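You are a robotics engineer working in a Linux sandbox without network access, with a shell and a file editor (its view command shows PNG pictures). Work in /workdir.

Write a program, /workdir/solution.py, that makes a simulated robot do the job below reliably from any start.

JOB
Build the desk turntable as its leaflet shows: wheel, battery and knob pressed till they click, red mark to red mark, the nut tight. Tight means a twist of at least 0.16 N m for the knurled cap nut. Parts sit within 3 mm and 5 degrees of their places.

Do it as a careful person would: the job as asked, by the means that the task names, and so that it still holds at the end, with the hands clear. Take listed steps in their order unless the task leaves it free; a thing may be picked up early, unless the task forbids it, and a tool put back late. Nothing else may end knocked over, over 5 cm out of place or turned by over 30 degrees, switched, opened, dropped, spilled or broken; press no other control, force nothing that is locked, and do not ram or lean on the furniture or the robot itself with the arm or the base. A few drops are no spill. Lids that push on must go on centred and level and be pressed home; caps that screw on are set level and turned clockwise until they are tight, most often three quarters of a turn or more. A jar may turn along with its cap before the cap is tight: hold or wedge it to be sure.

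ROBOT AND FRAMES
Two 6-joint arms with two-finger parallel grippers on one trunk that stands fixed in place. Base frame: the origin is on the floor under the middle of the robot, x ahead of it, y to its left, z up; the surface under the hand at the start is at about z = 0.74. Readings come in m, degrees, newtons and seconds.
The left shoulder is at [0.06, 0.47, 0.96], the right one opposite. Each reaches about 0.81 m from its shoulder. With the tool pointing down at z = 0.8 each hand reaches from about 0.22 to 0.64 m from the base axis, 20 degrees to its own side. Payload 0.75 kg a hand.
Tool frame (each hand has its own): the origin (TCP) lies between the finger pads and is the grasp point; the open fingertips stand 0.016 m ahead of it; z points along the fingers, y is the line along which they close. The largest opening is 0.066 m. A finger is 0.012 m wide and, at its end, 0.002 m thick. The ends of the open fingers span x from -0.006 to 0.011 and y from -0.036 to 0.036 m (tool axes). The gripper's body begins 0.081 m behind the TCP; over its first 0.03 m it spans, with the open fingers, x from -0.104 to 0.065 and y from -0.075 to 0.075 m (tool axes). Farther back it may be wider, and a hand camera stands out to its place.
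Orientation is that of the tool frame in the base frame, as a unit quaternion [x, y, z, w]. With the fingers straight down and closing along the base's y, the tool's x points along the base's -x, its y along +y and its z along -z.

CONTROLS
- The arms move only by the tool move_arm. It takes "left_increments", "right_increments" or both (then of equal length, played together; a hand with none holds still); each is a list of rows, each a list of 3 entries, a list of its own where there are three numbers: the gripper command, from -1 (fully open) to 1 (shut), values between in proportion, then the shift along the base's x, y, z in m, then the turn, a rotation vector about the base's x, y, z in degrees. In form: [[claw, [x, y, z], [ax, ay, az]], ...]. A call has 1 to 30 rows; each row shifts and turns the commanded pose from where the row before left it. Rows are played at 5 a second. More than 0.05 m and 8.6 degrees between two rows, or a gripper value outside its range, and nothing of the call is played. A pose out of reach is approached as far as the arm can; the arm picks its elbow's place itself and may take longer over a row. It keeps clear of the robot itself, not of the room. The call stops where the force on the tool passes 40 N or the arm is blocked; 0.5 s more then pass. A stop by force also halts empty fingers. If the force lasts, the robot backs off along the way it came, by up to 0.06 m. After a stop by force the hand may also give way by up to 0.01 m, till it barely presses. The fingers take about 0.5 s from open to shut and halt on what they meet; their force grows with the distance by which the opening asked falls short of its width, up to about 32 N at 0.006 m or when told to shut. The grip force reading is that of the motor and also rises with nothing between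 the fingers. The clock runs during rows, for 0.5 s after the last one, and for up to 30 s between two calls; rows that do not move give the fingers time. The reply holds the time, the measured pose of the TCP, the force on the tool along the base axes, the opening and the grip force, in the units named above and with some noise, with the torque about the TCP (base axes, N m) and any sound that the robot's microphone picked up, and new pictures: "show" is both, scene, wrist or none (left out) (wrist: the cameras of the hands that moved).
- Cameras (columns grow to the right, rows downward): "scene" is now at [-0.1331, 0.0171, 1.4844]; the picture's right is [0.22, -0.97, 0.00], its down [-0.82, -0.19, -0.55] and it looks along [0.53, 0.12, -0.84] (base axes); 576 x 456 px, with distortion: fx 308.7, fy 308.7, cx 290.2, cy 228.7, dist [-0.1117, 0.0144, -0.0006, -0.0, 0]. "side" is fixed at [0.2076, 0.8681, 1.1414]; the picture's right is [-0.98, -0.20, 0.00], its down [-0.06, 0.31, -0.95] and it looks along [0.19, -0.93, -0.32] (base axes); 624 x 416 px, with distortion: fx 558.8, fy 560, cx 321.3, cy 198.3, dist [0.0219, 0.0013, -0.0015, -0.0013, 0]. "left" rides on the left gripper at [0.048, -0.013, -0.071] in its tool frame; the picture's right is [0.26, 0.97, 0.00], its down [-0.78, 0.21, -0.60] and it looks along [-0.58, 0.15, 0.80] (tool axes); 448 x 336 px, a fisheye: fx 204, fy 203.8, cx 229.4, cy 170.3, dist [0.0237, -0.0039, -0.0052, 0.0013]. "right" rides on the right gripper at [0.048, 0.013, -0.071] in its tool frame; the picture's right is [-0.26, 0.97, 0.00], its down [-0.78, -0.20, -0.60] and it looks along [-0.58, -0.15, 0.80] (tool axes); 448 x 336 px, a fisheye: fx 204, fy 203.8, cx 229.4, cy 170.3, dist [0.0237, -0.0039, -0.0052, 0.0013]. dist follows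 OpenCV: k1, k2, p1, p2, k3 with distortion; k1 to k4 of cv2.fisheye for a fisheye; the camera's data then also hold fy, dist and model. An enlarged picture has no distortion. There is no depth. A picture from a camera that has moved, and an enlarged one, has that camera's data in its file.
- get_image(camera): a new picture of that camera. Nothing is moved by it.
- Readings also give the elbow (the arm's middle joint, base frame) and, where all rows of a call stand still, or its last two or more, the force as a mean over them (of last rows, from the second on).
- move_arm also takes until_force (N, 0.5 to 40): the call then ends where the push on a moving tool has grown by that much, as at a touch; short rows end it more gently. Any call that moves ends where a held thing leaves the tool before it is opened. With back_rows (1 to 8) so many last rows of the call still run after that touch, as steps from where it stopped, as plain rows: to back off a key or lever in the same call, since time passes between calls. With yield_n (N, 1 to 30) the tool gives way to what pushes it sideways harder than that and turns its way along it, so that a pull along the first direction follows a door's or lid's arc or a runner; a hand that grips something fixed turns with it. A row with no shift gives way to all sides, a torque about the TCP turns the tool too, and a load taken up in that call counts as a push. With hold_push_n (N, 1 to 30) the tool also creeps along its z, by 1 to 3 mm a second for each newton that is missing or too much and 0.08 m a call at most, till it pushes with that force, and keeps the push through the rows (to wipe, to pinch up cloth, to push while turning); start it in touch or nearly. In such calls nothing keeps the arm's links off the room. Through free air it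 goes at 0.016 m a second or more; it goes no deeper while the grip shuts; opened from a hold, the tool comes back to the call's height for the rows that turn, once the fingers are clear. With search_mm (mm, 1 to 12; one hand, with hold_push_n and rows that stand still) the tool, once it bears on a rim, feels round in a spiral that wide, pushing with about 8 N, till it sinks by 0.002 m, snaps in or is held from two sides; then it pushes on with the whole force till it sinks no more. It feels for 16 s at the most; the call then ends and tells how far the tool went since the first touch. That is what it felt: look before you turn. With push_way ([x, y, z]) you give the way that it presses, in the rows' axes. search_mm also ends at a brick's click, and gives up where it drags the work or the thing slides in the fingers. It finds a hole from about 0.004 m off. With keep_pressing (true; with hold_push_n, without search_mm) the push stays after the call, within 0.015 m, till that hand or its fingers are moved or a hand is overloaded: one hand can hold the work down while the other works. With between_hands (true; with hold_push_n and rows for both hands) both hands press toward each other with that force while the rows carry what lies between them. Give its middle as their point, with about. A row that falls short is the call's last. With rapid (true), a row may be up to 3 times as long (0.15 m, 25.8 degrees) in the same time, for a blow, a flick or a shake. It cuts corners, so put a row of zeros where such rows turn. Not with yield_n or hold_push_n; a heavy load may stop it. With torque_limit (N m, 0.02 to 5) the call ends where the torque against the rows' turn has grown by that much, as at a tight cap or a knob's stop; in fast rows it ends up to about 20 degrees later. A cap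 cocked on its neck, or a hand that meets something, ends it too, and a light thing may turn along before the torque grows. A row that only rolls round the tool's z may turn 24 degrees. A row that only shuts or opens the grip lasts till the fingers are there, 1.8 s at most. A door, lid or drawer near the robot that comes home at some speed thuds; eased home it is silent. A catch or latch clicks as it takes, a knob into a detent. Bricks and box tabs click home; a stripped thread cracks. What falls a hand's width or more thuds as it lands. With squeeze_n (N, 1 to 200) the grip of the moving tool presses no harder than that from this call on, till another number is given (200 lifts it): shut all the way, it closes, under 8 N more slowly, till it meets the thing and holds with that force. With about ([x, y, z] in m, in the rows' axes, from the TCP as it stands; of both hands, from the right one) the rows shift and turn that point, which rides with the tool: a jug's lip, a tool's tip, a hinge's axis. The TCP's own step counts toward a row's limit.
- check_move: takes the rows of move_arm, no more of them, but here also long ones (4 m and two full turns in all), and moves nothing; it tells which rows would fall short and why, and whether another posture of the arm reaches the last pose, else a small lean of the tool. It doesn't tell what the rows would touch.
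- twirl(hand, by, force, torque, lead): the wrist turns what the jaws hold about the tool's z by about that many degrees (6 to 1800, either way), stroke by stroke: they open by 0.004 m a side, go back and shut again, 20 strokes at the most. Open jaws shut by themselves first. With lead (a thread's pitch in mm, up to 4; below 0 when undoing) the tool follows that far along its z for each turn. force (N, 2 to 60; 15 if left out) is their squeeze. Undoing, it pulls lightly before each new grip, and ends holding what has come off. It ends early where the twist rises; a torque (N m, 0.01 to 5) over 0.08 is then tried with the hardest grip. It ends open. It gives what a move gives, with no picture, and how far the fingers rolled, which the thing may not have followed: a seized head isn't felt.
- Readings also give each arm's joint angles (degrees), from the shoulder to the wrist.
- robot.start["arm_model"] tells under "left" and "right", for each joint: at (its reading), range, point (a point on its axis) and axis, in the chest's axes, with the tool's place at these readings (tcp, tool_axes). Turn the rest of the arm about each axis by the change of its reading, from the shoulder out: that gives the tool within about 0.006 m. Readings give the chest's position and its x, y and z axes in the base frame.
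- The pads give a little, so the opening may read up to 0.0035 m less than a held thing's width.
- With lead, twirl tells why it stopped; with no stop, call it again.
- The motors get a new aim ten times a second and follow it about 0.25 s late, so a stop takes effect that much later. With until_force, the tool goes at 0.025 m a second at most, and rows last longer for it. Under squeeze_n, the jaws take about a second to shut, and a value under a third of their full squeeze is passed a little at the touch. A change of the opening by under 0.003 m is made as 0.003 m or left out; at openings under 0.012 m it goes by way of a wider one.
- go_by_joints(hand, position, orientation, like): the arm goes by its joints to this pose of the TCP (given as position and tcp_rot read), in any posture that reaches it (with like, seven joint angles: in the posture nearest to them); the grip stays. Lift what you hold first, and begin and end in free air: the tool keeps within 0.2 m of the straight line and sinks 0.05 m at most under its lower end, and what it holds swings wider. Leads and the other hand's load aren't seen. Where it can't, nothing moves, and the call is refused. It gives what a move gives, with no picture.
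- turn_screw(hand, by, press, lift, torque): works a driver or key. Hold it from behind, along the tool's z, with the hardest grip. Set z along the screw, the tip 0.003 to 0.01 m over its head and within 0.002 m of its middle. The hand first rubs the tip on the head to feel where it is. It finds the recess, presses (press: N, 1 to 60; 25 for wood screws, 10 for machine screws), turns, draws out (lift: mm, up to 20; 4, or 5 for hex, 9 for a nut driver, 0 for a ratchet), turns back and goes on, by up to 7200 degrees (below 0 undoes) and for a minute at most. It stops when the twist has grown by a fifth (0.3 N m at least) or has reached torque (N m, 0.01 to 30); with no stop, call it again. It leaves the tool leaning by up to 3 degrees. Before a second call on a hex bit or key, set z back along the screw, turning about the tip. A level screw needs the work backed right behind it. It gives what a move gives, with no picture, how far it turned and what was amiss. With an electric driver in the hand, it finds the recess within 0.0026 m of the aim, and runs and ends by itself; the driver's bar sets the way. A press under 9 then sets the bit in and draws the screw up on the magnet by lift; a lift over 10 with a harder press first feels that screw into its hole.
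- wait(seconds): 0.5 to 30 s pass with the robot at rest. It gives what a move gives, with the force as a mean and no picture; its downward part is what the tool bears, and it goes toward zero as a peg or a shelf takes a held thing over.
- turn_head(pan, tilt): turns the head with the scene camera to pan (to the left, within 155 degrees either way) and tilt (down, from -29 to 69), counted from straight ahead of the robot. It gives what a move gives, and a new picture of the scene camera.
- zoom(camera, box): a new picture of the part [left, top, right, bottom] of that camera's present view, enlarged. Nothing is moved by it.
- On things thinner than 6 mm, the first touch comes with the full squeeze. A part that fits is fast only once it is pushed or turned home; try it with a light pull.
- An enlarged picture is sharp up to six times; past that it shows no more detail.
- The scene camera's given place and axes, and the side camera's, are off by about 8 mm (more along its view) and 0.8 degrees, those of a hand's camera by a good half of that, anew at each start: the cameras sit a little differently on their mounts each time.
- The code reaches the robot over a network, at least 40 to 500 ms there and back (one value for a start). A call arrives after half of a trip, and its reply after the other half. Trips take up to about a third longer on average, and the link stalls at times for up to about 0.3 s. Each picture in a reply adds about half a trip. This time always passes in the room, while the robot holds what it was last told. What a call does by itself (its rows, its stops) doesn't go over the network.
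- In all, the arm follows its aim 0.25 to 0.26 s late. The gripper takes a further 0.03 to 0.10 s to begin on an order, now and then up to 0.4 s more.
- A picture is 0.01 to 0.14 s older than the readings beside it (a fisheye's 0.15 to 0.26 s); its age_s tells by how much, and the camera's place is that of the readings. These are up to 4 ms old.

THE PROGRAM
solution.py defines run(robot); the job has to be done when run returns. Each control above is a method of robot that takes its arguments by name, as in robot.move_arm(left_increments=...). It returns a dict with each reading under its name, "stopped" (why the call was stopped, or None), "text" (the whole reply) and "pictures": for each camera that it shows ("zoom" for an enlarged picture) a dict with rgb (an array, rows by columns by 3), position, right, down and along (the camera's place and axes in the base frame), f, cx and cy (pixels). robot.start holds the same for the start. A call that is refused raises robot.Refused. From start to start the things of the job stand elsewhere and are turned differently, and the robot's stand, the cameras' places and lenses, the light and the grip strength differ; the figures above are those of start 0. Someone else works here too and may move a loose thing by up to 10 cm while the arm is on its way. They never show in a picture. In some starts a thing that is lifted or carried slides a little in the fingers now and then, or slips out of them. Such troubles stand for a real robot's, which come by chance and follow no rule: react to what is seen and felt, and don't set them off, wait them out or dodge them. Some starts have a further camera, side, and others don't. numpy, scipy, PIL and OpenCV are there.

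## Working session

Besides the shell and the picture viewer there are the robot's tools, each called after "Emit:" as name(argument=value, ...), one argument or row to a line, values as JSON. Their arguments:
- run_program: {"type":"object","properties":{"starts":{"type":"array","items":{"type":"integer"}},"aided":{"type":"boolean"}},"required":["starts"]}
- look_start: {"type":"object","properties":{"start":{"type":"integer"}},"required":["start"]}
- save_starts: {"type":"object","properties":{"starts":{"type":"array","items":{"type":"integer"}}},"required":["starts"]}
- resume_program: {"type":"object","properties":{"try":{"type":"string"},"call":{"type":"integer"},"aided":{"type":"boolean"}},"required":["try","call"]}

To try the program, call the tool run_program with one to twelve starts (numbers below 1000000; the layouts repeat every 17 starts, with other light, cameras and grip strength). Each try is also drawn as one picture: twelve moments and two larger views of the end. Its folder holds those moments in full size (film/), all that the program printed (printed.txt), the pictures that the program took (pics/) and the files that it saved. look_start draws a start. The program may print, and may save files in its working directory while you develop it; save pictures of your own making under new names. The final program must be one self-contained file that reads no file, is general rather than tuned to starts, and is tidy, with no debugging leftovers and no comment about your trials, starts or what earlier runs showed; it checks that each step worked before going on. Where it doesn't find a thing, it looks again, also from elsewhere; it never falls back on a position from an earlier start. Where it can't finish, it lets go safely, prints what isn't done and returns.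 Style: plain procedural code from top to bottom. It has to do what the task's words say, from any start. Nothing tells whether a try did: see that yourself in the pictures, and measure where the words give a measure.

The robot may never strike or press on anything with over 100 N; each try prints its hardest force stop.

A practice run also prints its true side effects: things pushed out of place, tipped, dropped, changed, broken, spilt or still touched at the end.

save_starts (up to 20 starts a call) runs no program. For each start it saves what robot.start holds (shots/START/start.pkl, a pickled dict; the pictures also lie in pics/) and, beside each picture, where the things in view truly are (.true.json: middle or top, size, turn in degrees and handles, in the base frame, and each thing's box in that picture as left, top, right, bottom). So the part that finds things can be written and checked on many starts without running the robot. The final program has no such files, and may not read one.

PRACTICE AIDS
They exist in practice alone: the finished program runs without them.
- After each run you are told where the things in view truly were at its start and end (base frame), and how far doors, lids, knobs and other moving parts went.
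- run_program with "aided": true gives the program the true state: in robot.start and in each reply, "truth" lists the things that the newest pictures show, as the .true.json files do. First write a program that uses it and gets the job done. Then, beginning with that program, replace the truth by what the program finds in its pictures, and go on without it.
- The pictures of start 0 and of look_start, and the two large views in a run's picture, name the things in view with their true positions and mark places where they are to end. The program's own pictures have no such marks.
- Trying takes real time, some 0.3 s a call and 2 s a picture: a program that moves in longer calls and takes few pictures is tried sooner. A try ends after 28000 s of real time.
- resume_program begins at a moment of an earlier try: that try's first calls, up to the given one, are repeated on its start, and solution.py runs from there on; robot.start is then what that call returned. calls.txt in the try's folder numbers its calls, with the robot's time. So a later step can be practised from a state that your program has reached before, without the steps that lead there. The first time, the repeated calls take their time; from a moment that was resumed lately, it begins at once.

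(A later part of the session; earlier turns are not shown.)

```bash
cd /workdir && cat src/1_geometry.py src/2_things.py src/3_arms.py
```

```text
"""Builds the desk turntable.

Every part is found by fitting its outline to the pictures. The base is pulled into easy reach,
and the parts are fitted in the leaflet's order, each one checked before the next.
Lengths are in mm, angles in degrees, forces in N; a pose is a 4 x 4 matrix.
"""
import cv2
import numpy as np
from numpy.linalg import inv, norm
from scipy.optimize import least_squares
from scipy.spatial import ConvexHull
from scipy.spatial.transform import Rotation

TABLE = 740.0
SIDE = {'left': 1, 'right': -1}
UP = np.array([0.0, 0.0, 1.0])

ARMS = {}    # for each hand: its readings, its command, its calibration and what it holds
THINGS = {}  # the pose of each thing that lies on the table
WORLD = {}   # the work area, the head camera's data, and the part that went into each finished step


# ---------------------------------------------------------------- geometry

def unit(v):
    return v / (norm(v, axis=-1, keepdims=True) + 1e-12)


def shift(p):
    T = np.eye(4)
    T[:3, 3] = p
    return T


def turn(axis, angle):
    """A turn about axis 0, 1 or 2."""
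    T = np.eye(4)
    i, j = (axis + 1) % 3, (axis + 2) % 3
    T[i, i] = T[j, j] = np.cos(np.radians(angle))
    T[j, i] = np.sin(np.radians(angle))
    T[i, j] = -T[j, i]
    return T


def pose(R, p):
    T = shift(p)
    T[:3, :3] = R
    return T


def apply(T, points):
    return np.asarray(points, float) @ T[:3, :3].T + T[:3, 3]


def raised(T, height):
    return shift(UP * height) @ T


def twisted(T, step, about):
    """T shifted by step[:3] and turned by step[3:] about a point."""
    R = Rotation.from_rotvec(step[3:], degrees=True).as_matrix()
    return pose(R, about + step[:3] - R @ about) @ T


def offset(T, start, about=None):
    """The step by which twisted() takes start to T."""
    about = start[:3, 3] if about is None else about
    D = T @ inv(start)
    return np.r_[apply(D, about) - about, Rotation.from_matrix(D[:3, :3]).as_rotvec(degrees=True)]


def angle_between(a, b):
    return np.degrees(np.arccos(np.clip(unit(a) @ unit(b), -1, 1)))


def heading(v):
    return np.degrees(np.arctan2(v[1], v[0]))


def on_table(x, y, yaw=0):
    return shift([x, y, TABLE]) @ turn(2, yaw)


# ---------------------------------------------------------------- shapes
# A shape has edges (two ends and the normals of the two faces) and convex solids.

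def circle(r, z, x=0, y=0, n=32):
    a = np.arange(n) * 2 * np.pi / n
    r = r / np.cos(np.pi / n) ** 0.67
    return np.c_[x + r * np.cos(a), y + r * np.sin(a), np.full(n, z)]


def rectangle(width, length, z, x=0, y=0, r=0, n=6):
    corners = [(1, 1), (-1, 1), (-1, -1), (1, -1)]
    return np.array([[x + sx * (width / 2 - r) + r * np.cos(a), y + sy * (length / 2 - r) + r * np.sin(a), z]
                     for k, (sx, sy) in enumerate(corners)
                     for a in (k + np.linspace(0, 1, n if r else 1)) * np.pi / 2])


def solid(points):
    """The convex hull of the points, without edges."""
    points = np.array(points, float)
    planes = np.unique(ConvexHull(points).equations.round(4), axis=0)
    middle = (points.min(0) + points.max(0)) / 2
    body = planes[:, :3], -planes[:, 3], middle, norm(points - middle, axis=1).max()
    return {'edges': np.zeros((0, 4, 3)), 'solids': [body]}


def loft(*rings):
    """The convex body through rings of equally many points."""
    v = np.array(rings, float)
    w = np.roll(v, -1, 1)
    side = unit(np.cross(w[1:] - v[:-1], v[1:] - w[:-1]))
    cap = np.tile(UP, (1, v.shape[1], 1))
    face = np.concatenate([-cap, side, cap])
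    edges = np.concatenate([np.stack([v, w, face[:-1], face[1:]], 2).reshape(-1, 4, 3),
                            np.stack([v[:-1], v[1:], side, np.roll(side, 1, 1)], 2).reshape(-1, 4, 3)])
    return {'edges': edges, 'solids': solid(v.reshape(-1, 3))['solids']}


def lathe(*profile, x=0, y=0, n=32):
    return loft(*[circle(r, z, x, y, n) for r, z in profile])


def block(width, length, bottom, top, x=0, y=0, r=0):
    return loft(rectangle(width, length, bottom, x, y, r), rectangle(width, length, top, x, y, r))


def mark(ring, normal=UP, closed=True):
    """A line drawn on a face."""
    v = np.array(ring, float)
    n = np.tile(unit(np.array(normal, float)), (len(v), 1))
    edges = np.stack([v, np.roll(v, -1, 0), n, 0 * n], 1)
    return {'edges': edges if closed else edges[:-1], 'solids': []}


def moved(shape, T):
    R = T[:3, :3]
    edges = shape['edges'] @ R.T
    edges[:, :2] += T[:3, 3]
    return {'edges': edges,
            'solids': [(n @ R.T, d + n @ R.T @ T[:3, 3], apply(T, c), r) for n, d, c, r in shape['solids']]}


def join(*shapes):
    return {'edges': np.concatenate([np.zeros((0, 4, 3))] + [s['edges'] for s in shapes]),
            'solids': [body for s in shapes for body in s['solids']]}


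def inside(points, solids, grow):
    """Which of the points lie in one of the solids, grown by a margin."""
    result = np.zeros(len(points), bool)
    for normals, distances, _, _ in solids:
        result |= (points @ normals.T < distances + grow).all(1)
    return result


def hidden(points, eye, solids, grow):
    """Which of the points have one of the solids, grown by a margin, between them and the eye."""
    result = np.zeros(len(points), bool)
    if not solids or not len(points):
        return result
    ray = eye - points
    way = unit(ray)
    to_solid = np.array([body[2] for body in solids])[:, None] - points
    along = np.maximum((to_solid * way).sum(2), 0)
    reach = np.array([body[3] for body in solids])[:, None] + 1.5 * max(grow, 0)
    near = (to_solid ** 2).sum(2) - along ** 2 < reach ** 2
    for i in np.nonzero(near.any(1))[0]:
        normals, distances = solids[i][:2]
        k = np.nonzero(near[i] & ~result)[0]
        rate = ray[k] @ normals.T
        t = (distances + grow - points[k] @ normals.T) / np.where(np.abs(rate) < 1e-9, 1e-9, rate)
        enters = np.where(rate <= -1e-9, t, 0).max(1, initial=0)
        result[k] = enters < np.where(rate > -1e-9, t, 1).min(1, initial=1)
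    return result


# ---------------------------------------------------------------- the kit
# Each part's own frame has z up as it is fitted and its origin under its middle;
# a roller's has z along the axle and its origin in the middle.

SPINDLE = np.array([-45.0, 0.0, 0.0])
FORKS = [shift(SPINDLE) @ turn(2, a) @ shift([50, 0, 0]) for a in (180, 60, -60)]


def fork_shape(floor):
    pieces = []
    for x in (-9.3, 9.3):
        pieces.append(block(5, 15.7, floor, floor + 11.7, x))
        pieces += [loft(rectangle(5, 5.5, floor + 11.7, x, side * 5.1), rectangle(5, 2.9, floor + 21, x, side * 6.6))
                   for side in (-1, 1)]
    return join(*pieces)


def pin_shape(x, y, top):
    return lathe((2.9, 14), (2.9, top - 0.8), (2.1, top), x=x, y=y, n=16)


def dots_shape(count, radius):
    return join(*[mark(circle(3, 8.01, x, y, n=10)) for x, y, _ in circle(radius, 0, n=count) * np.cos(np.pi / count) ** 0.67])


SHAPES = {
    'base': join(
        block(250, 150, 0, 14, r=12.2),
        lathe((5, 14), (5, 70.3), (4.3, 71), x=-45, n=20), lathe((4, 71), (4, 79.8), (2.8, 81), x=-45, n=20),
        mark(rectangle(28.6, 28.6, 14.01, 40.3)), mark(rectangle(22.6, 50.5, 14.01, 100, 25)),
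        mark(rectangle(22, 6.3, 14.1, 100, 56.6)),
        pin_shape(50, 33, 28), pin_shape(50, -33, 28), pin_shape(100, -48, 26),
        *[moved(fork_shape(14), T) for T in FORKS]),
    'holder': join(
        block(60, 180, 0, 12, r=6),
        *[moved(fork_shape(11), shift([0, y, 0]) @ turn(2, 90)) for y in (-60, 0, 60)]),
    'roller': join(
        lathe((10.5, -6), (12, -4.5), (12, 4.5), (10.5, 6)), lathe((3, -12.7), (3, 12.7), n=16)),
    'motor': join(
        loft(rectangle(26, 26, 0, r=2), rectangle(28, 28, 1, r=3), rectangle(28, 28, 6.5, r=3)),
        block(27.9, 27.9, 6.5, 23.5, r=3),
        loft(rectangle(28, 28, 23.5, r=3), rectangle(28, 28, 29.4, r=3), rectangle(26.8, 26.8, 30, r=2.4)),
        lathe((2.45, 30), (2.45, 39.4), (1.85, 40), n=16)),
    'bearing': join(
        lathe((13, 0), (13, 26.5), (12.5, 27)), mark(circle(6.2, 27.01)), mark(circle(6.2, -0.01), -UP)),
    'wheel': join(
        lathe((13.5, 0), (15, 1.5), (15, 12.5), (13.5, 14)), mark(circle(9, 14.01))),
    'platter': join(
        lathe((70, 0), (70, 8), n=48), lathe((18, 8), (18, 30)), mark(circle(5.4, 30.01)),
        dots_shape(12, 58.2), dots_shape(6, 36.1)),
    'nut': lathe((14, 0), (14, 14.5), (12.5, 16)),
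    'guard': join(
        block(36, 82, 41.5, 44, r=8), block(12, 40, 44, 56, r=3.2), block(3, 64, 0, 41.5, x=16.3),
        lathe((8, 0), (8, 41.5), y=33, n=20), lathe((8, 0), (8, 41.5), y=-33, n=20)),
    'knob': lathe((11, 0), (11, 18.5), (9.5, 20)),
    'battery': join(
        loft(rectangle(20, 48, 0, r=0.3, n=2), rectangle(22, 50, 1, r=1, n=2),
             rectangle(22, 50, 29, r=1, n=2), rectangle(20, 48, 30, r=0.3, n=2)),
        mark(rectangle(19, 8.2, 30.05, y=19))),
}

MIDDLES = {kind: (shape['edges'][:, 0].min(0) + shape['edges'][:, 0].max(0)) / 2 for kind, shape in SHAPES.items()}
SIZES = {kind: norm(shape['edges'][:, 0] - MIDDLES[kind], axis=1).max() for kind, shape in SHAPES.items()}

NAMES = ['base', 'platter', 'holder', 'guard', 'battery', 'wheel', 'knob', 'bearing', 'motor',
         'roller 1', 'roller 2', 'roller 3', 'nut']

# Colour against the mat (logarithms of red / green, blue / green and brightness), and its spread.
TONES = {
    'base': ((0.09, -0.02, -0.3), (0.04, 0.04, 0.25)),
    'holder': ((0.09, -0.02, -0.3), (0.04, 0.04, 0.25)),
    'platter': ((0.12, -0.04, -1.25), (0.15, 0.15, 0.45)),
    'guard': ((0.3, -1.35, -0.45), (0.15, 0.45, 0.45)),
    'battery': ((-0.55, 0.5, -0.5), (0.35, 0.2, 0.5)),
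    'wheel': ((1.0, -0.6, -0.6), (0.4, 0.45, 0.5)),
    'knob': ((-0.6, -0.53, -0.55), (0.25, 0.15, 0.5)),
    'bearing': ((0.25, -1.4, -0.75), (0.12, 0.5, 0.45)),
    'motor': ((0.05, 0.0, -1.4), (0.2, 0.2, 0.5)),
    'roller': ((0.13, -0.14, 0.15), (0.05, 0.05, 0.25)),
    'nut': ((0.095, -0.05, -0.02), (0.035, 0.04, 0.3)),
}

# The ways a thing may lie, the usual ones first, and the turn after which it looks the same again (0: round).
UPRIGHT, ON_SIDE, UPSIDE_DOWN = np.eye(4), turn(1, 90), turn(1, 180)
RESTS = {
    'base': [(UPRIGHT, 360)],
    'holder': [(UPRIGHT, 180)],
    'platter': [(UPRIGHT, 60)],
    'guard': [(UPRIGHT, 360)],
    'battery': [(ON_SIDE, 180), (UPRIGHT, 180), (turn(0, 90), 180)],
    'wheel': [(UPRIGHT, 0), (UPSIDE_DOWN, 0), (ON_SIDE, 360)],
    'knob': [(UPRIGHT, 0), (UPSIDE_DOWN, 0), (ON_SIDE, 360)],
    'bearing': [(UPRIGHT, 0), (ON_SIDE, 180)],
    'motor': [(UPRIGHT, 90), (ON_SIDE, 360)],
    'roller': [(ON_SIDE, 180), (turn(1, 43), 360), (UPRIGHT, 0)],
    'nut': [(UPRIGHT, 0), (UPSIDE_DOWN, 0), (ON_SIDE, 360)],
}

# The leaflet's steps: the part and its seat in the base's frame.
STEPS = [('roller', T @ shift([0, 0, 29]) @ turn(1, 90)) for T in FORKS] + [
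    ('motor', shift([40.3, 0, 7])),
    ('bearing', shift(SPINDLE + 14 * UP)),
    ('wheel', shift([40.3, 0, 38])),
    ('platter', shift(SPINDLE + 41 * UP)),
    ('nut', shift(SPINDLE + 71 * UP)),
    ('guard', shift([50, 0, 14])),
    ('knob', shift([100, -48, 14])),
    ('battery', shift([100, 25, 6])),
]

# One finger in the tool's frame, the hand being shut: its outline in the hand's camera, and its body.
FINGER = join(
    mark([[-16.66, 3.91, -25], [-2.5, 0.07, 16], [7.76, 0.15, 17.4], [14.3, 16.3, -16.5]], (0.6, 0, -0.8), closed=False),
    solid([[-2.5, 0, 16], [7.8, 0, 17.4], [7.8, 1, 17.4], [-2.5, 1, 16],
           [-20, 5, -35], [22, 5, -35], [-14, 25, -35], [18, 25, -35]]),
    solid([[-20, 5, -33], [21, 5, -29], [-14, 25, -33], [19, 24, -27], [26, 5, -36], [26, 24, -35], [28, 5, -45],
           [28, 26, -45], [-24, 6, -45], [-24, 26, -45], [22, 7, -81], [22, 26, -81], [-20, 7, -81], [-20, 26, -81]]))


def fingers_shape(opening):
    return join(*[moved(FINGER, pose(np.diag([1, side, 1]), [0, side * opening / 2, 0])) for side in (1, -1)])


# ---------------------------------------------------------------- arms
# Joints: waist, shoulder, elbow, forearm roll, wrist pitch, tool roll.

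UPPER_ARM, ELBOW_BEND = np.hypot(60, 300), heading([300, 60])
FOREARM, HAND = 300.0, 199.7
WIDEST = 66.0
CRUISE = 165.0                                       # the height over the table at which the hands travel
STIFFNESS = np.array([43, 265, 227, 78, 37, 10.4])   # N m / rad
PARKED = np.array([-5.0, -20, 115, 0, 85, 0])
FLANGE = shift([0.6, 0, 0])                          # the fingers' frame in that of the readings


def shoulder(hand):
    return np.array([60.0, 470.0 * SIDE[hand], 960.0])


def chain(hand, q):
    """The tool's pose, and the place and the axis of each joint."""
    s = -SIDE[hand]
    waist = shift(shoulder(hand)) @ turn(2, s * q[0])
    elbow = waist @ turn(1, q[1]) @ shift([60, 0, 300]) @ turn(1, q[2] - 90)
    wrist = elbow @ shift([FOREARM, 0, 0]) @ turn(0, s * q[3])
    tool = wrist @ turn(1, q[4]) @ turn(0, s * q[5]) @ shift([HAND, 0, 0]) @ turn(1, 90)
    places = np.array([T[:3, 3] for T in (waist, waist, elbow, wrist, wrist, wrist)])
    axes = np.array([s * UP, waist[:3, 1], waist[:3, 1], s * wrist[:3, 0], wrist[:3, 1], s * tool[:3, 2]])
    return tool, places, axes


def forward(hand, q):
    return chain(hand, q)[0]


def inverse(hand, T, longest=UPPER_ARM + FOREARM - 0.01):
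    """The joint angles that give a tool pose, or a stack of poses; out of reach, those of the stretched arm."""
    s = -SIDE[hand]
    x, y, z = (T[..., :3, 3] - HAND * T[..., :3, 2] - shoulder(hand)).T
    span = np.clip(np.sqrt(x * x + y * y + z * z), 50, longest)
    lean = np.arccos((UPPER_ARM ** 2 + span ** 2 - FOREARM ** 2) / (2 * UPPER_ARM * span))
    bend = np.arccos((span ** 2 - UPPER_ARM ** 2 - FOREARM ** 2) / (2 * UPPER_ARM * FOREARM))
    waist, upper = np.arctan2(y, x), np.arctan2(np.hypot(x, y), z) - lean
    forearm = Rotation.from_euler('ZY', np.stack([waist, upper + bend - np.pi / 2], -1))
    W = (forearm.inv().as_matrix() @ T[..., :3, :3]).T
    q = [s * waist, upper, bend, s * np.arctan2(W[2, 1], -W[2, 2]), np.arccos(np.clip(W[2, 0], -1, 1)),
         s * np.arctan2(W[1, 0], -W[0, 0])]
    return np.degrees(q).T + [0, -ELBOW_BEND, ELBOW_BEND, 0, 0, 0]


def joints_for(hand, T):
    """The joint readings at which the fingers truly have the pose T."""
    return inverse(hand, T @ inv(FLANGE), 600) - ARMS[hand]['zero']


def reading_error(hand):
    """What takes the pose that is read to the true one, in the arm's present posture."""
    arm = ARMS[hand]
    return forward(hand, arm['joints'] + arm['zero']) @ inv(forward(hand, arm['joints']))


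def tool_pose(hand):
    return reading_error(hand) @ ARMS[hand]['read'] @ FLANGE


def note(reply):
    """Takes over the readings of a reply, and counts the clicks heard."""
    WORLD['clicks'] += 'click' in reply['text']
    for hand, arm in ARMS.items():
        R = Rotation.from_quat(reply[hand + '_tcp_rot']).as_matrix()
        arm['read'] = pose(R, 1000 * np.array(reply[hand + '_position']))
        arm['joints'] = inverse(hand, arm['read'])
        arm['opening'] = 1000 * reply[hand + '_gripper_width']
    return reply


def command_for(hand, q, way, push=(0, 0, 0)):
    """The pose to ask for so that the joints, moving the given way, come to rest at q and push with a force."""
    tool, places, axes = chain(hand, q)
    reach = norm((places[3] - places[0])[:2]) / 1000
    sag = np.array([0.1, 0.05 - 2.95 * reach, -0.12, 0, -0.2, 0.14])
    friction = np.array([0.11, 0.38 + 1.5 * reach, 0.43, 0.15, 0.25, 0.15])
    torque = np.cross(axes, tool[:3, 3] - places) @ push / 1000
    return forward(hand, q + sag + friction * way + np.degrees(torque / STIFFNESS) + ARMS[hand]['trim'])


def play(robot, hand, commands, still=2):
    """Sends the hand through the commanded poses. Tells whether it was not stopped on the way."""
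    arm = ARMS[hand]
    rows = []
    for command in commands:
        step = offset(command, arm['command'])
        count = int(max(norm(step[:3]) / 48, norm(step[3:]) / 8.4)) + 1
        rows += [[arm['claw'], (step[:3] / count / 1000).tolist(), (step[3:] / count).tolist()]] * count
        arm['command'] = command
    rows += [[arm['claw'], [0, 0, 0], [0, 0, 0]]] * still
    for first in range(0, len(rows), 30):
        if note(robot.move_arm(**{hand + '_increments': rows[first:first + 30]}))['stopped']:
            arm['command'] = arm['read']
            return False
    return True


def line(hand, start, end, pace):
    """The joint readings along a straight line, pace mm apart."""
    step = offset(end, start)
    count = int(max(norm(step[:3]) / pace, norm(step[3:]) / 6)) + 1
    return [joints_for(hand, twisted(start, step * k / count, start[:3, 3])) for k in range(1, count + 1)]


def follow(robot, hand, path, push=(0, 0, 0), still=2):
    """Moves the joints along a path, first taking up their friction."""
    path = np.array([ARMS[hand]['joints'], *path])
    ahead = np.arange(len(path))
    ways = np.clip((path[np.minimum(ahead + 2, len(path) - 1)] - path[np.maximum(ahead - 2, 0)]) / 0.15, -1, 1)
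    return play(robot, hand, [command_for(hand, q, way, push) for q, way in zip(path, ways)], still)


def glide(robot, hand, target, pace=12, push=(0, 0, 0), still=2):
    return follow(robot, hand, line(hand, tool_pose(hand), target, pace), push, still)


def settle(robot, hand, target, within=0.7, tries=4):
    """Brings the fingers to the target through free air, learning what the arm lacks of its command."""
    arm = ARMS[hand]
    for _ in range(tries):
        error = offset(tool_pose(hand), target)
        if norm(error[:2]) < within and abs(error[2]) < 1.5 * within and norm(error[3:]) < 1.5:
            return
        glide(robot, hand, target)
        arm['trim'] = np.clip(arm['trim'] + 0.5 * (joints_for(hand, target) - arm['joints']), -2, 2)


def aloft(T):
    return raised(T, max(TABLE + CRUISE - T[2, 3], 0))


def travel(robot, hand, target):
    """Goes straight up, over everything on the table, and straight down to the target."""
    here = tool_pose(hand)
    start, end = joints_for(hand, aloft(here)), joints_for(hand, aloft(target))
    count = int(np.max(np.abs(end - start) / [4, 5, 6, 7, 7, 7])) + 2
    over = [joints_for(hand, aloft(forward(hand, q + ARMS[hand]['zero']) @ FLANGE)) for q in np.linspace(start, end, count)]
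    return follow(robot, hand, line(hand, here, aloft(here), 30) + over + line(hand, aloft(target), target, 25), still=3)


def claw_for(opening):
    return 1 - 2 * min(opening, WIDEST) / WIDEST


def set_jaws(robot, hand, opening, rows=3):
    ARMS[hand]['claw'] = claw_for(opening)
    return play(robot, hand, [], rows)


def jump(robot, hand, q):
    """Goes by the joints, high in free air; afterwards the command is known exactly."""
    arm = ARMS[hand]
    arm['command'], arm['trim'] = forward(hand, q), np.zeros(6)
    note(robot.go_by_joints(hand=hand, position=(arm['command'][:3, 3] / 1000).tolist(),
                            orientation=Rotation.from_matrix(arm['command'][:3, :3]).as_quat().tolist(),
                            like=np.insert(q, 2, 0).tolist()))


def park(robot, hand):
    """Takes the empty hand out of the head camera's way."""
    if np.abs(ARMS[hand]['joints'] - PARKED).max() > 5:
        glide(robot, hand, aloft(tool_pose(hand)), pace=25, still=0)
        jump(robot, hand, PARKED)
```

```bash
cd /workdir && cat src/4_seeing.py src/5_finding.py
```

```text
# ---------------------------------------------------------------- pictures

RIM = 60   # pixels round the edge maps


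def camera_pose(picture):
    u, _, v = np.linalg.svd(np.c_[picture['right'], picture['down'], picture['along']])
    return pose(u @ v, 1000 * np.array(picture['position']))


def zoom(robot, camera, box):
    """An enlarged picture, with the camera's corrected pose and what of the robot hides things in it."""
    picture = robot.zoom(camera=camera, box=[int(edge) for edge in box])['pictures']['zoom']
    view = {'image': cv2.GaussianBlur(picture['rgb'].astype('f4'), (0, 0), 0.8), 'f': picture['f'],
            'centre': np.array([picture['cx'], picture['cy']]) - 0.5, 'given': camera_pose(picture), 'blinds': []}
    if camera == 'scene':
        view['camera'] = view['given'] @ WORLD['head fix']
    else:
        arm = ARMS[camera]
        view['camera'] = reading_error(camera) @ view['given'] @ arm['eye fix']
        view['tool'] = view['camera'] @ inv(arm['eye'])
        view['blinds'] = moved(fingers_shape(arm['opening']), view['tool'])['solids']
    return view


def look(robot, camera, point, radius):
    """An enlarged picture of what lies within radius of the point."""
    if camera == 'scene':
        lens, place = WORLD['lens'], camera_pose(WORLD['lens']) @ WORLD['head fix']
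    else:
        lens, place = ARMS[camera]['lens'], tool_pose(camera) @ ARMS[camera]['eye']
    p = apply(inv(place), point)
    rim = (p[:2] + radius * np.array([[-1, 0], [0, -1], [1, 0], [0, 1]])) / max(p[2], 20)
    r = norm(rim, axis=1, keepdims=True) + 1e-9
    rim *= np.arctan(r) / r if lens['model'] == 'fisheye' else 1 + lens['dist'][0] * r ** 2 + lens['dist'][1] * r ** 4
    edges = (rim * lens['f'] + [lens['cx'], lens['cy']])[[0, 1, 2, 3], [0, 1, 0, 1]]
    height, width = lens['rgb'].shape[:2]
    return zoom(robot, camera, np.clip(edges, [0, 0, 40, 40], [width - 40, height - 40, width, height]))


def project(view, points):
    p = (points - view['camera'][:3, 3]) @ view['camera'][:3, :3]
    return view['f'] * p[..., :2] / np.maximum(p[..., 2:], 1e-3) + view['centre']


def in_picture(view, pixels, margin=3):
    height, width = view['image'].shape[:2]
    return ((pixels > margin) & (pixels < [width - 1 - margin, height - 1 - margin])).all(-1)


def sample(view, pixels):
    pixels = pixels.astype('f4')
    return cv2.remap(view['image'], pixels[..., 0], pixels[..., 1], cv2.INTER_LINEAR, borderMode=cv2.BORDER_REPLICATE)


def outline(shape, X, view, blinds=(), spacing=4):
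    """Points along the edges that show of the shape at pose X: in its own frame, as pixels, and their normals."""
    eye = apply(inv(X), view['camera'][:3, 3])
    a, b, n1, n2 = shape['edges'].transpose(1, 0, 2)
    sight = eye - (a + b) / 2
    way = unit(sight)
    face1, face2 = (n1 * way).sum(1), (n2 * way).sum(1)
    crease = (face1 > 0) & ((n1 * n2).sum(1) < 0.9)
    shows = np.where(n2.any(1), ((face1 > 0) != (face2 > 0)) | crease, face1 > 0.12)
    length = shows * norm(np.cross(b - a, way), axis=1) * view['f'] / norm(sight, axis=1) / spacing
    ends = np.cumsum(length)
    at = np.arange(0.5, ends[-1])
    k = np.searchsorted(ends, at)
    own = b[k] - ((ends[k] - at) / length[k])[:, None] * (b[k] - a[k])
    points = apply(X, own)
    pixels = project(view, points)
    seen = in_picture(view, pixels)
    seen[seen] = ~hidden(own[seen], eye, shape['solids'], -0.12)
    seen[seen] = ~hidden(points[seen], view['camera'][:3, 3], view['blinds'] + list(blinds), 0.5)
    along = unit(project(view, points + 0.1 * unit(b[k] - a[k]) @ X[:3, :3].T) - pixels)[seen]
    return own[seen], pixels[seen], np.c_[-along[:, 1], along[:, 0]]


def edges_across(view, pixels, normals, reach):
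    """The four strongest edges along each normal: how far off they are, and how strong."""
    steps = np.arange(-reach - 2, reach + 3)
    line = pixels[:, None] + steps[:, None] * normals[:, None]
    along = np.c_[normals[:, 1], -normals[:, 0]][:, None]
    profile = sum(sample(view, line + t * along) for t in (-3, -1.5, 0, 1.5, 3)) / 5
    slope = norm(profile[:, 2:] - profile[:, :-2], axis=2) / 3.5
    before, here, after = slope[:, :-2], slope[:, 1:-1], slope[:, 2:]
    strength = np.where((here > before) & (here >= after) & (here > 1.6), here, 0)
    place = steps[2:-2] + 0.5 * (before - after) / np.minimum(before - 2 * here + after, -1e-6)
    best = np.argsort(-strength, 1)[:, :4]
    strength = np.take_along_axis(strength, best, 1)
    return np.where(strength > 0.12 * strength[:, :1], np.take_along_axis(place, best, 1), 1e3), strength


def fit(shape, X, views, freedom, blinds=(), reaches=(8, 4, 3), expected=None, spacing=4):
    """Moves the shape from pose X onto the edges in the views. It keeps near the expected pose, by freedom
    (mm and degrees on each axis). Returns the pose and the share of its outline that lies on edges."""
    expected = X if expected is None else expected
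    middle = shape['edges'][:, 0].mean(0)
    stiffness = np.diag(1 / np.array(freedom, float) ** 2)
    for reach in reaches:
        found = [(view, *outline(view.get('shape', shape), X, view, blinds, spacing)) for view in views]
        found = [(view, own, pixels, normals, *edges_across(view, pixels, normals, reach))
                 for view, own, pixels, normals in found if len(own) > 5]
        if not found:
            return X, 0.0
        for scale in np.geomspace(reach / 2, max(0.6, reach / 6), 5):
            about = apply(X, middle)
            A, b, misses = stiffness.copy(), -stiffness @ offset(X, expected, apply(expected, middle)), []
            for view, own, pixels, normals, place, strength in found:
                points, camera = apply(X, own), view['camera']
                miss = place - ((project(view, points) - pixels) * normals).sum(1)[:, None]
                weight = np.minimum(strength / 6, 1) / (1 + (miss / scale) ** 2) ** 2
                best = np.arange(len(own)), weight.argmax(1)
                p = (points - camera[:3, 3]) @ camera[:3, :3]
                slope = np.c_[normals, -(normals * p[:, :2]).sum(1) / p[:, 2]] * view['f'] / p[:, 2:] @ camera[:3, :3].T
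                J = np.c_[slope, np.radians(np.cross(points - about, slope))]
                A += J.T @ (J * weight[best][:, None])
                b += J.T @ (weight[best] * miss[best])
                misses.append(miss[best])
            X = twisted(X, np.linalg.solve(A, b), about)
    return X, float(np.exp(-np.concatenate(misses) ** 2 / 2).mean())


def edge_maps(view, shrink):
    """How clearly an edge runs in each of twelve directions at each pixel of the shrunken picture."""
    if shrink not in view:
        image = cv2.resize(view['image'], None, fx=1 / shrink, fy=1 / shrink, interpolation=cv2.INTER_AREA)
        gx, gy = cv2.Sobel(image, cv2.CV_32F, 1, 0) / 8, cv2.Sobel(image, cv2.CV_32F, 0, 1) / 8
        xx, xy, yy = (gx * gx).mean(2), (gx * gy).mean(2), (gy * gy).mean(2)
        direction, strength = np.arctan2(2 * xy, xx - yy), np.sqrt(xx + yy)
        maps = [cv2.GaussianBlur(strength / (strength + 4) * np.maximum(np.cos(direction - k * np.pi / 6), 0) ** 2,
                                 (0, 0), 0.9) for k in range(12)]
        view[shrink] = np.array([np.pad(m - 0.7 * cv2.blur(m, (9, 9)), RIM) for m in maps])
    return view[shrink]


def slide(shape, X, view, radius, blinds=(), shrink=2, level=True):
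    """Slides the outline over the picture, up to radius mm. Returns the best match and the pose there,
    which keeps its height if level is set and its distance if not."""
    own, pixels, normals = outline(shape, X, view, blinds, 2 * shrink)
    if len(own) < 8:
        return 0.0, X
    camera, middle = view['camera'], apply(X, own.mean(0))
    pixel = shrink * apply(inv(camera), middle)[2] / view['f']
    span = min(int(radius / pixel) + 1, RIM - 1)
    maps = edge_maps(view, shrink)
    directions = np.round(np.arctan2(normals[:, 1], normals[:, 0]) * 12 / np.pi).astype(int) % 12
    score = np.zeros((2 * span + 1, 2 * span + 1), 'f4')
    for k, (x, y) in zip(directions, np.round((pixels + 0.5) / shrink - 0.5).astype(int) + RIM - span):
        score += maps[k, y:y + 2 * span + 1, x:x + 2 * span + 1]
    _, best, _, where = cv2.minMaxLoc(score)
    step = camera[:3, :2] @ (np.array(where) - span) * pixel
    if level:
        ray = middle + step - camera[:3, 3]
        step -= ray * step[2] / ray[2]
    return best / len(own), shift(step) @ X


# ---------------------------------------------------------------- finding things

CELL = 2.0
GROUND = np.dstack(np.meshgrid(np.arange(140, 800, CELL), np.arange(-520, 520, CELL), [TABLE], indexing='ij'))


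def overview(robot):
    """The whole work place in one view, made of two enlarged pictures, with its colours against the mat."""
    view, other = [look(robot, 'scene', [400, y, TABLE], 245) for y in (215, -215)]
    height, width = view['image'].shape[:2]
    scale = view['f'] / other['f']
    corner = view['centre'] - scale * other['centre']
    image = cv2.warpAffine(other['image'], np.c_[scale * np.eye(2), corner], (int(corner[0] + scale * width), height),
                           flags=cv2.INTER_CUBIC, borderMode=cv2.BORDER_REPLICATE)
    seam = np.s_[:, width - 8:width - 3]
    image *= np.median((view['image'][seam] + 1) / (image[seam] + 1))
    image[:, :width - 3] = view['image'][:, :width - 3]
    view['image'] = image
    WORLD['mat'] = np.zeros(3)
    colours = tones(sample(view, project(view, GROUND[60:240, 130:390])))
    usual = np.median(colours, (0, 1))
    WORLD['mat'] = np.median(colours[norm(colours[..., :2] - usual[:2], axis=2) < 0.05], 0)
    return view


def tones(image):
    logs = np.log(np.maximum(image, 0) + 8)
    return np.stack([logs[..., 0] - logs[..., 1], logs[..., 2] - logs[..., 1], logs.mean(-1)], -1) - WORLD['mat']


def likeness(kind, colours):
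    tone, spread = TONES[kind]
    return np.exp(-(((colours - tone) / spread) ** 2).sum(-1) / 2).astype('f4')


def is_mat(colours):
    glare = np.clip(colours[..., 2], 0, 0.06)
    return (np.abs(colours[..., 0]) < 0.05) & (np.abs(colours[..., 1] + glare) < 0.05 + glare) & (colours[..., 2] > -0.6)


def silhouette(shape, X, view):
    """The pixels that the shape covers in the view."""
    mask = np.zeros(view['image'].shape[:2], 'u1')
    cv2.fillConvexPoly(mask, cv2.convexHull(project(view, apply(X, shape['edges'][:, 0])).round().astype('i4')), 1)
    return mask


def chart_table(view):
    """Maps the bare mat, the work area that it spans, and the leaflet that stands at its back."""
    pixels = project(view, GROUND)
    colours = tones(sample(view, pixels))
    bare = cv2.morphologyEx((is_mat(colours) & in_picture(view, pixels)).astype('u1'), cv2.MORPH_OPEN, np.ones((3, 3)))
    labels = cv2.connectedComponents(bare, connectivity=4)[1]
    middle = labels[60:240, 180:340]
    cells = np.argwhere(labels == np.bincount(middle[middle > 0]).argmax())
    area = cv2.fillConvexPoly(np.zeros_like(bare), cv2.convexHull(cells[:, ::-1].astype('i4')), 1)
    paper = (likeness('roller', colours) > 0.1) & (GROUND[..., 0] > 560) & (cv2.dilate(area, np.ones((121, 1))) > 0)
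    paper = cv2.morphologyEx(paper.astype('u1'), cv2.MORPH_CLOSE, np.ones((1, 5)))
    count, labels, stats, _ = cv2.connectedComponentsWithStats(paper)
    cells = np.argwhere(np.isin(labels, [k for k in range(1, count) if stats[k, cv2.CC_STAT_WIDTH] * CELL > 120]))
    WORLD['leaflet'] = []
    if len(cells):
        corners = cv2.convexHull(cells[:, ::-1].astype('i4'))[:, 0]
        foot = GROUND[corners[:, 1], corners[:, 0]]
        WORLD['leaflet'] = solid(np.r_[foot, foot + [120, 0, 250]])['solids']
        cv2.fillConvexPoly(area, corners, 0)
    WORLD['area'], WORLD['bare'] = area, bare & area


def kind_of(name):
    return name.split()[0]


def middle_of(kind, X):
    return apply(X, MIDDLES[kind])


def resting(kind, rest, yaw, x, y, floor=TABLE):
    """The pose of a thing that lies in that way with its middle over x, y."""
    R = turn(2, yaw) @ rest @ shift(-MIDDLES[kind])
    return shift([x, y, floor - apply(R, SHAPES[kind]['edges'][:, 0])[:, 2].min()]) @ R


def floor_under(point):
    """The height of the table, the base's plate or the holder's at this point."""
    for kind, half, height in (('base', (125, 75), 14), ('holder', (30, 90), 12)):
        if kind in THINGS and (np.abs(apply(inv(THINGS[kind]), point)[:2]) < half).all():
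            return TABLE + height
    return TABLE


def shape_of(kind):
    if kind != 'base':
        return SHAPES[kind]
    return join(SHAPES['base'], *[moved(SHAPES[STEPS[step][0]], STEPS[step][1]) for step in WORLD['done']])


def recognise(kind, view, point, radius, blinds=(), freedom=(6, 6, 1, 1, 1, 10)):
    """The resting pose of the thing that best fits the view within radius of the point, and how well it fits."""
    shape, eye = shape_of(kind), view['camera'][:3, 3]
    span = SIZES[kind] * view['f'] / norm(point - eye)
    shrink = int(np.clip(span / 12, 1, 5))
    trials = []
    for rank, (rest, period) in enumerate(RESTS[kind]):
        found = []
        for yaw in np.arange(0, period or 1, 5 if SIZES[kind] > 60 else 15):
            floors = {TABLE} if SIZES[kind] > 90 else {TABLE, floor_under(point + unit(eye - point) * 10), floor_under(point)}
            for floor in floors:
                height = middle_of(kind, resting(kind, rest, yaw, 0, 0, floor))[2]
                x, y, _ = point + (eye - point) * (height - point[2]) / (eye - point)[2]
                found.append(slide(shape, resting(kind, rest, yaw, x, y, floor), view, radius, blinds, shrink))
        for _, X in sorted(found, key=lambda trial: -trial[0])[:4]:
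            X, quality = fit(shape, X, [view], freedom, blinds, (3 * shrink + 2, 2 * shrink + 1, 3), spacing=min(shrink + 1, 4))
            trials.append((quality - 0.03 * rank, X))
    quality, X = max(trials, key=lambda trial: trial[0])
    return X, quality


def colour_match(kind, X, view):
    """How well the thing's colour fills its place in the view and ends there, from 0 to 1."""
    inside = silhouette(SHAPES[kind], X, view)
    if not inside.any():
        return 0.0
    reach = 2 * int(np.sqrt(inside.sum()) / 12) + 5
    ring = cv2.dilate(inside, np.ones((reach, reach))) - cv2.dilate(inside, np.ones((3, 3)))
    within, around = [(likeness(kind, tones(view['image'][mask > 0])) > 0.15).mean() for mask in (inside, ring)]
    return min(within / (0.2 if kind in ('motor', 'base') else 0.55), 1) * (1 - around)


def candidates(kind, view, plates):
    """The places in the work area that have most of the thing's colour, other things left out but for the plates named."""
    taken = [moved(SHAPES[kind_of(name)], X) for name, X in THINGS.items() if name not in plates]
    taken += [moved(SHAPES[STEPS[step][0]], THINGS['base'] @ STEPS[step][1]) for step in WORLD['done'] if 'base' in THINGS]
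    free = np.ones(view['image'].shape[:2], 'u1')
    for shape in taken:
        free &= 1 - silhouette(shape, np.eye(4), view)
    height = np.clip(MIDDLES[kind][2], 12, 14 if SIZES[kind] > 60 else 35)
    pixels = project(view, GROUND + height * UP)
    free = cv2.remap(cv2.erode(free, np.ones((5, 5))), *pixels.astype('f4').transpose(2, 0, 1), cv2.INTER_NEAREST)
    score = likeness(kind, tones(sample(view, pixels))) * free * cv2.erode(WORLD['area'], np.ones((7, 7)))
    score = cv2.GaussianBlur(score, (0, 0), SIZES[kind] / CELL / 3)
    peaks = np.argwhere((score >= cv2.dilate(score, np.ones((9, 9)))) & (score > 0.04))
    peaks = peaks[np.argsort(-score[tuple(peaks.T)])[:2 if SIZES[kind] > 40 else 6]]
    return [GROUND[i, j] + height * UP for i, j in peaks]


def read_label(X, view):
    """Turns the battery's pose so that its red mark is where the view shows it, or else out of sight.
    Also tells whether the view has shown the mark."""
    spots = np.array([[[x, y, 30] for x in (-5, 0, 5) for y in (17, 19, 21)]])
    trials = []
    for k, flip in enumerate((np.eye(4), turn(2, 180), turn(1, 180), turn(0, 180))):
        Y = X @ shift(MIDDLES['battery']) @ flip @ shift(-MIDDLES['battery'])
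        points = apply(Y, spots)
        facing = unit(view['camera'][:3, 3] - points[0, 4]) @ Y[:3, 2]
        rgb = sample(view, project(view, points))[0]
        red = np.mean(rgb[:, 0] > 1.15 * rgb[:, 1:].max(1) + 5)
        trials.append((1 + red if red > 0.3 and facing > 0 else -max(facing - 0.15, 0) - 0.01 * k, Y))
    score, X = max(trials, key=lambda trial: trial[0])
    return X, score > 1


def cell_of(points):
    """The row and the column of GROUND under each point."""
    cells = np.round((points[..., :2] - GROUND[0, 0, :2]) / CELL).astype(int)
    return tuple(np.moveaxis(np.clip(cells, 0, np.array(GROUND.shape[:2]) - 1), -1, 0))


def plausible(kind, X):
    """Whether the thing could lie there: in the work area, and not in the room of another."""
    others = obstacles()
    middles = np.array([body[2] for body in others]).reshape(-1, 3)
    return (WORLD['area'][cell_of(middle_of(kind, X))] and not inside(middles, moved(SHAPES[kind], X)['solids'], -4).any()
            and inside(apply(X, SHAPES[kind]['edges'][:, 0]), others, -4).mean() < 0.1)


def search(robot, name, view):
    """Looks for a thing on the mat and on the plates, and closely at the likeliest places."""
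    kind = kind_of(name)
    trials = []
    for point in np.unique(candidates(kind, view, ()) + candidates(kind, view, ('base', 'holder')), axis=0):
        X, quality = recognise(kind, view, point, 0.6 * SIZES[kind])
        trials.append((quality * colour_match(kind, X, view), X))
    for score, X in sorted(trials, key=lambda trial: -trial[0]):
        if score > 0.25 and plausible(kind, X):
            close = look(robot, 'scene', middle_of(kind, X), max(SIZES[kind], 100))
            X, quality = recognise(kind, close, middle_of(kind, X), 8, obstacles())
            if quality * colour_match(kind, X, close) > 0.35 and plausible(kind, X):
                THINGS[name] = read_label(X, close)[0] if kind == 'battery' else X
                return


def obstacles(but=None):
    """The solids of all things but the one named."""
    return [body for name, X in THINGS.items() if name != but for body in moved(shape_of(kind_of(name)), X)['solids']]


def still_there(name, view):
    kind, X = kind_of(name), THINGS[name]
    Y, quality = fit(shape_of(kind), X, [view], (4, 4, 0.5, 0.5, 0.5, 3), obstacles(but=name), (5, 3), spacing=3)
    moved_by = norm(apply(Y, SHAPES[kind]['edges'][:, 0]) - apply(X, SHAPES[kind]['edges'][:, 0]), axis=1).max()
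    return quality > 0.55 and moved_by < 5 and colour_match(kind, Y, view) > 0.4


def survey(robot):
    """Parks the arms and brings the places of the things up to date."""
    for hand in SIDE:
        park(robot, hand)
    view = overview(robot)
    chart_table(view)
    for name in [name for name in THINGS if not still_there(name, view)]:
        del THINGS[name]
    for name in NAMES:
        if name not in THINGS and name not in WORLD['done'].values():
            search(robot, name, view)
```

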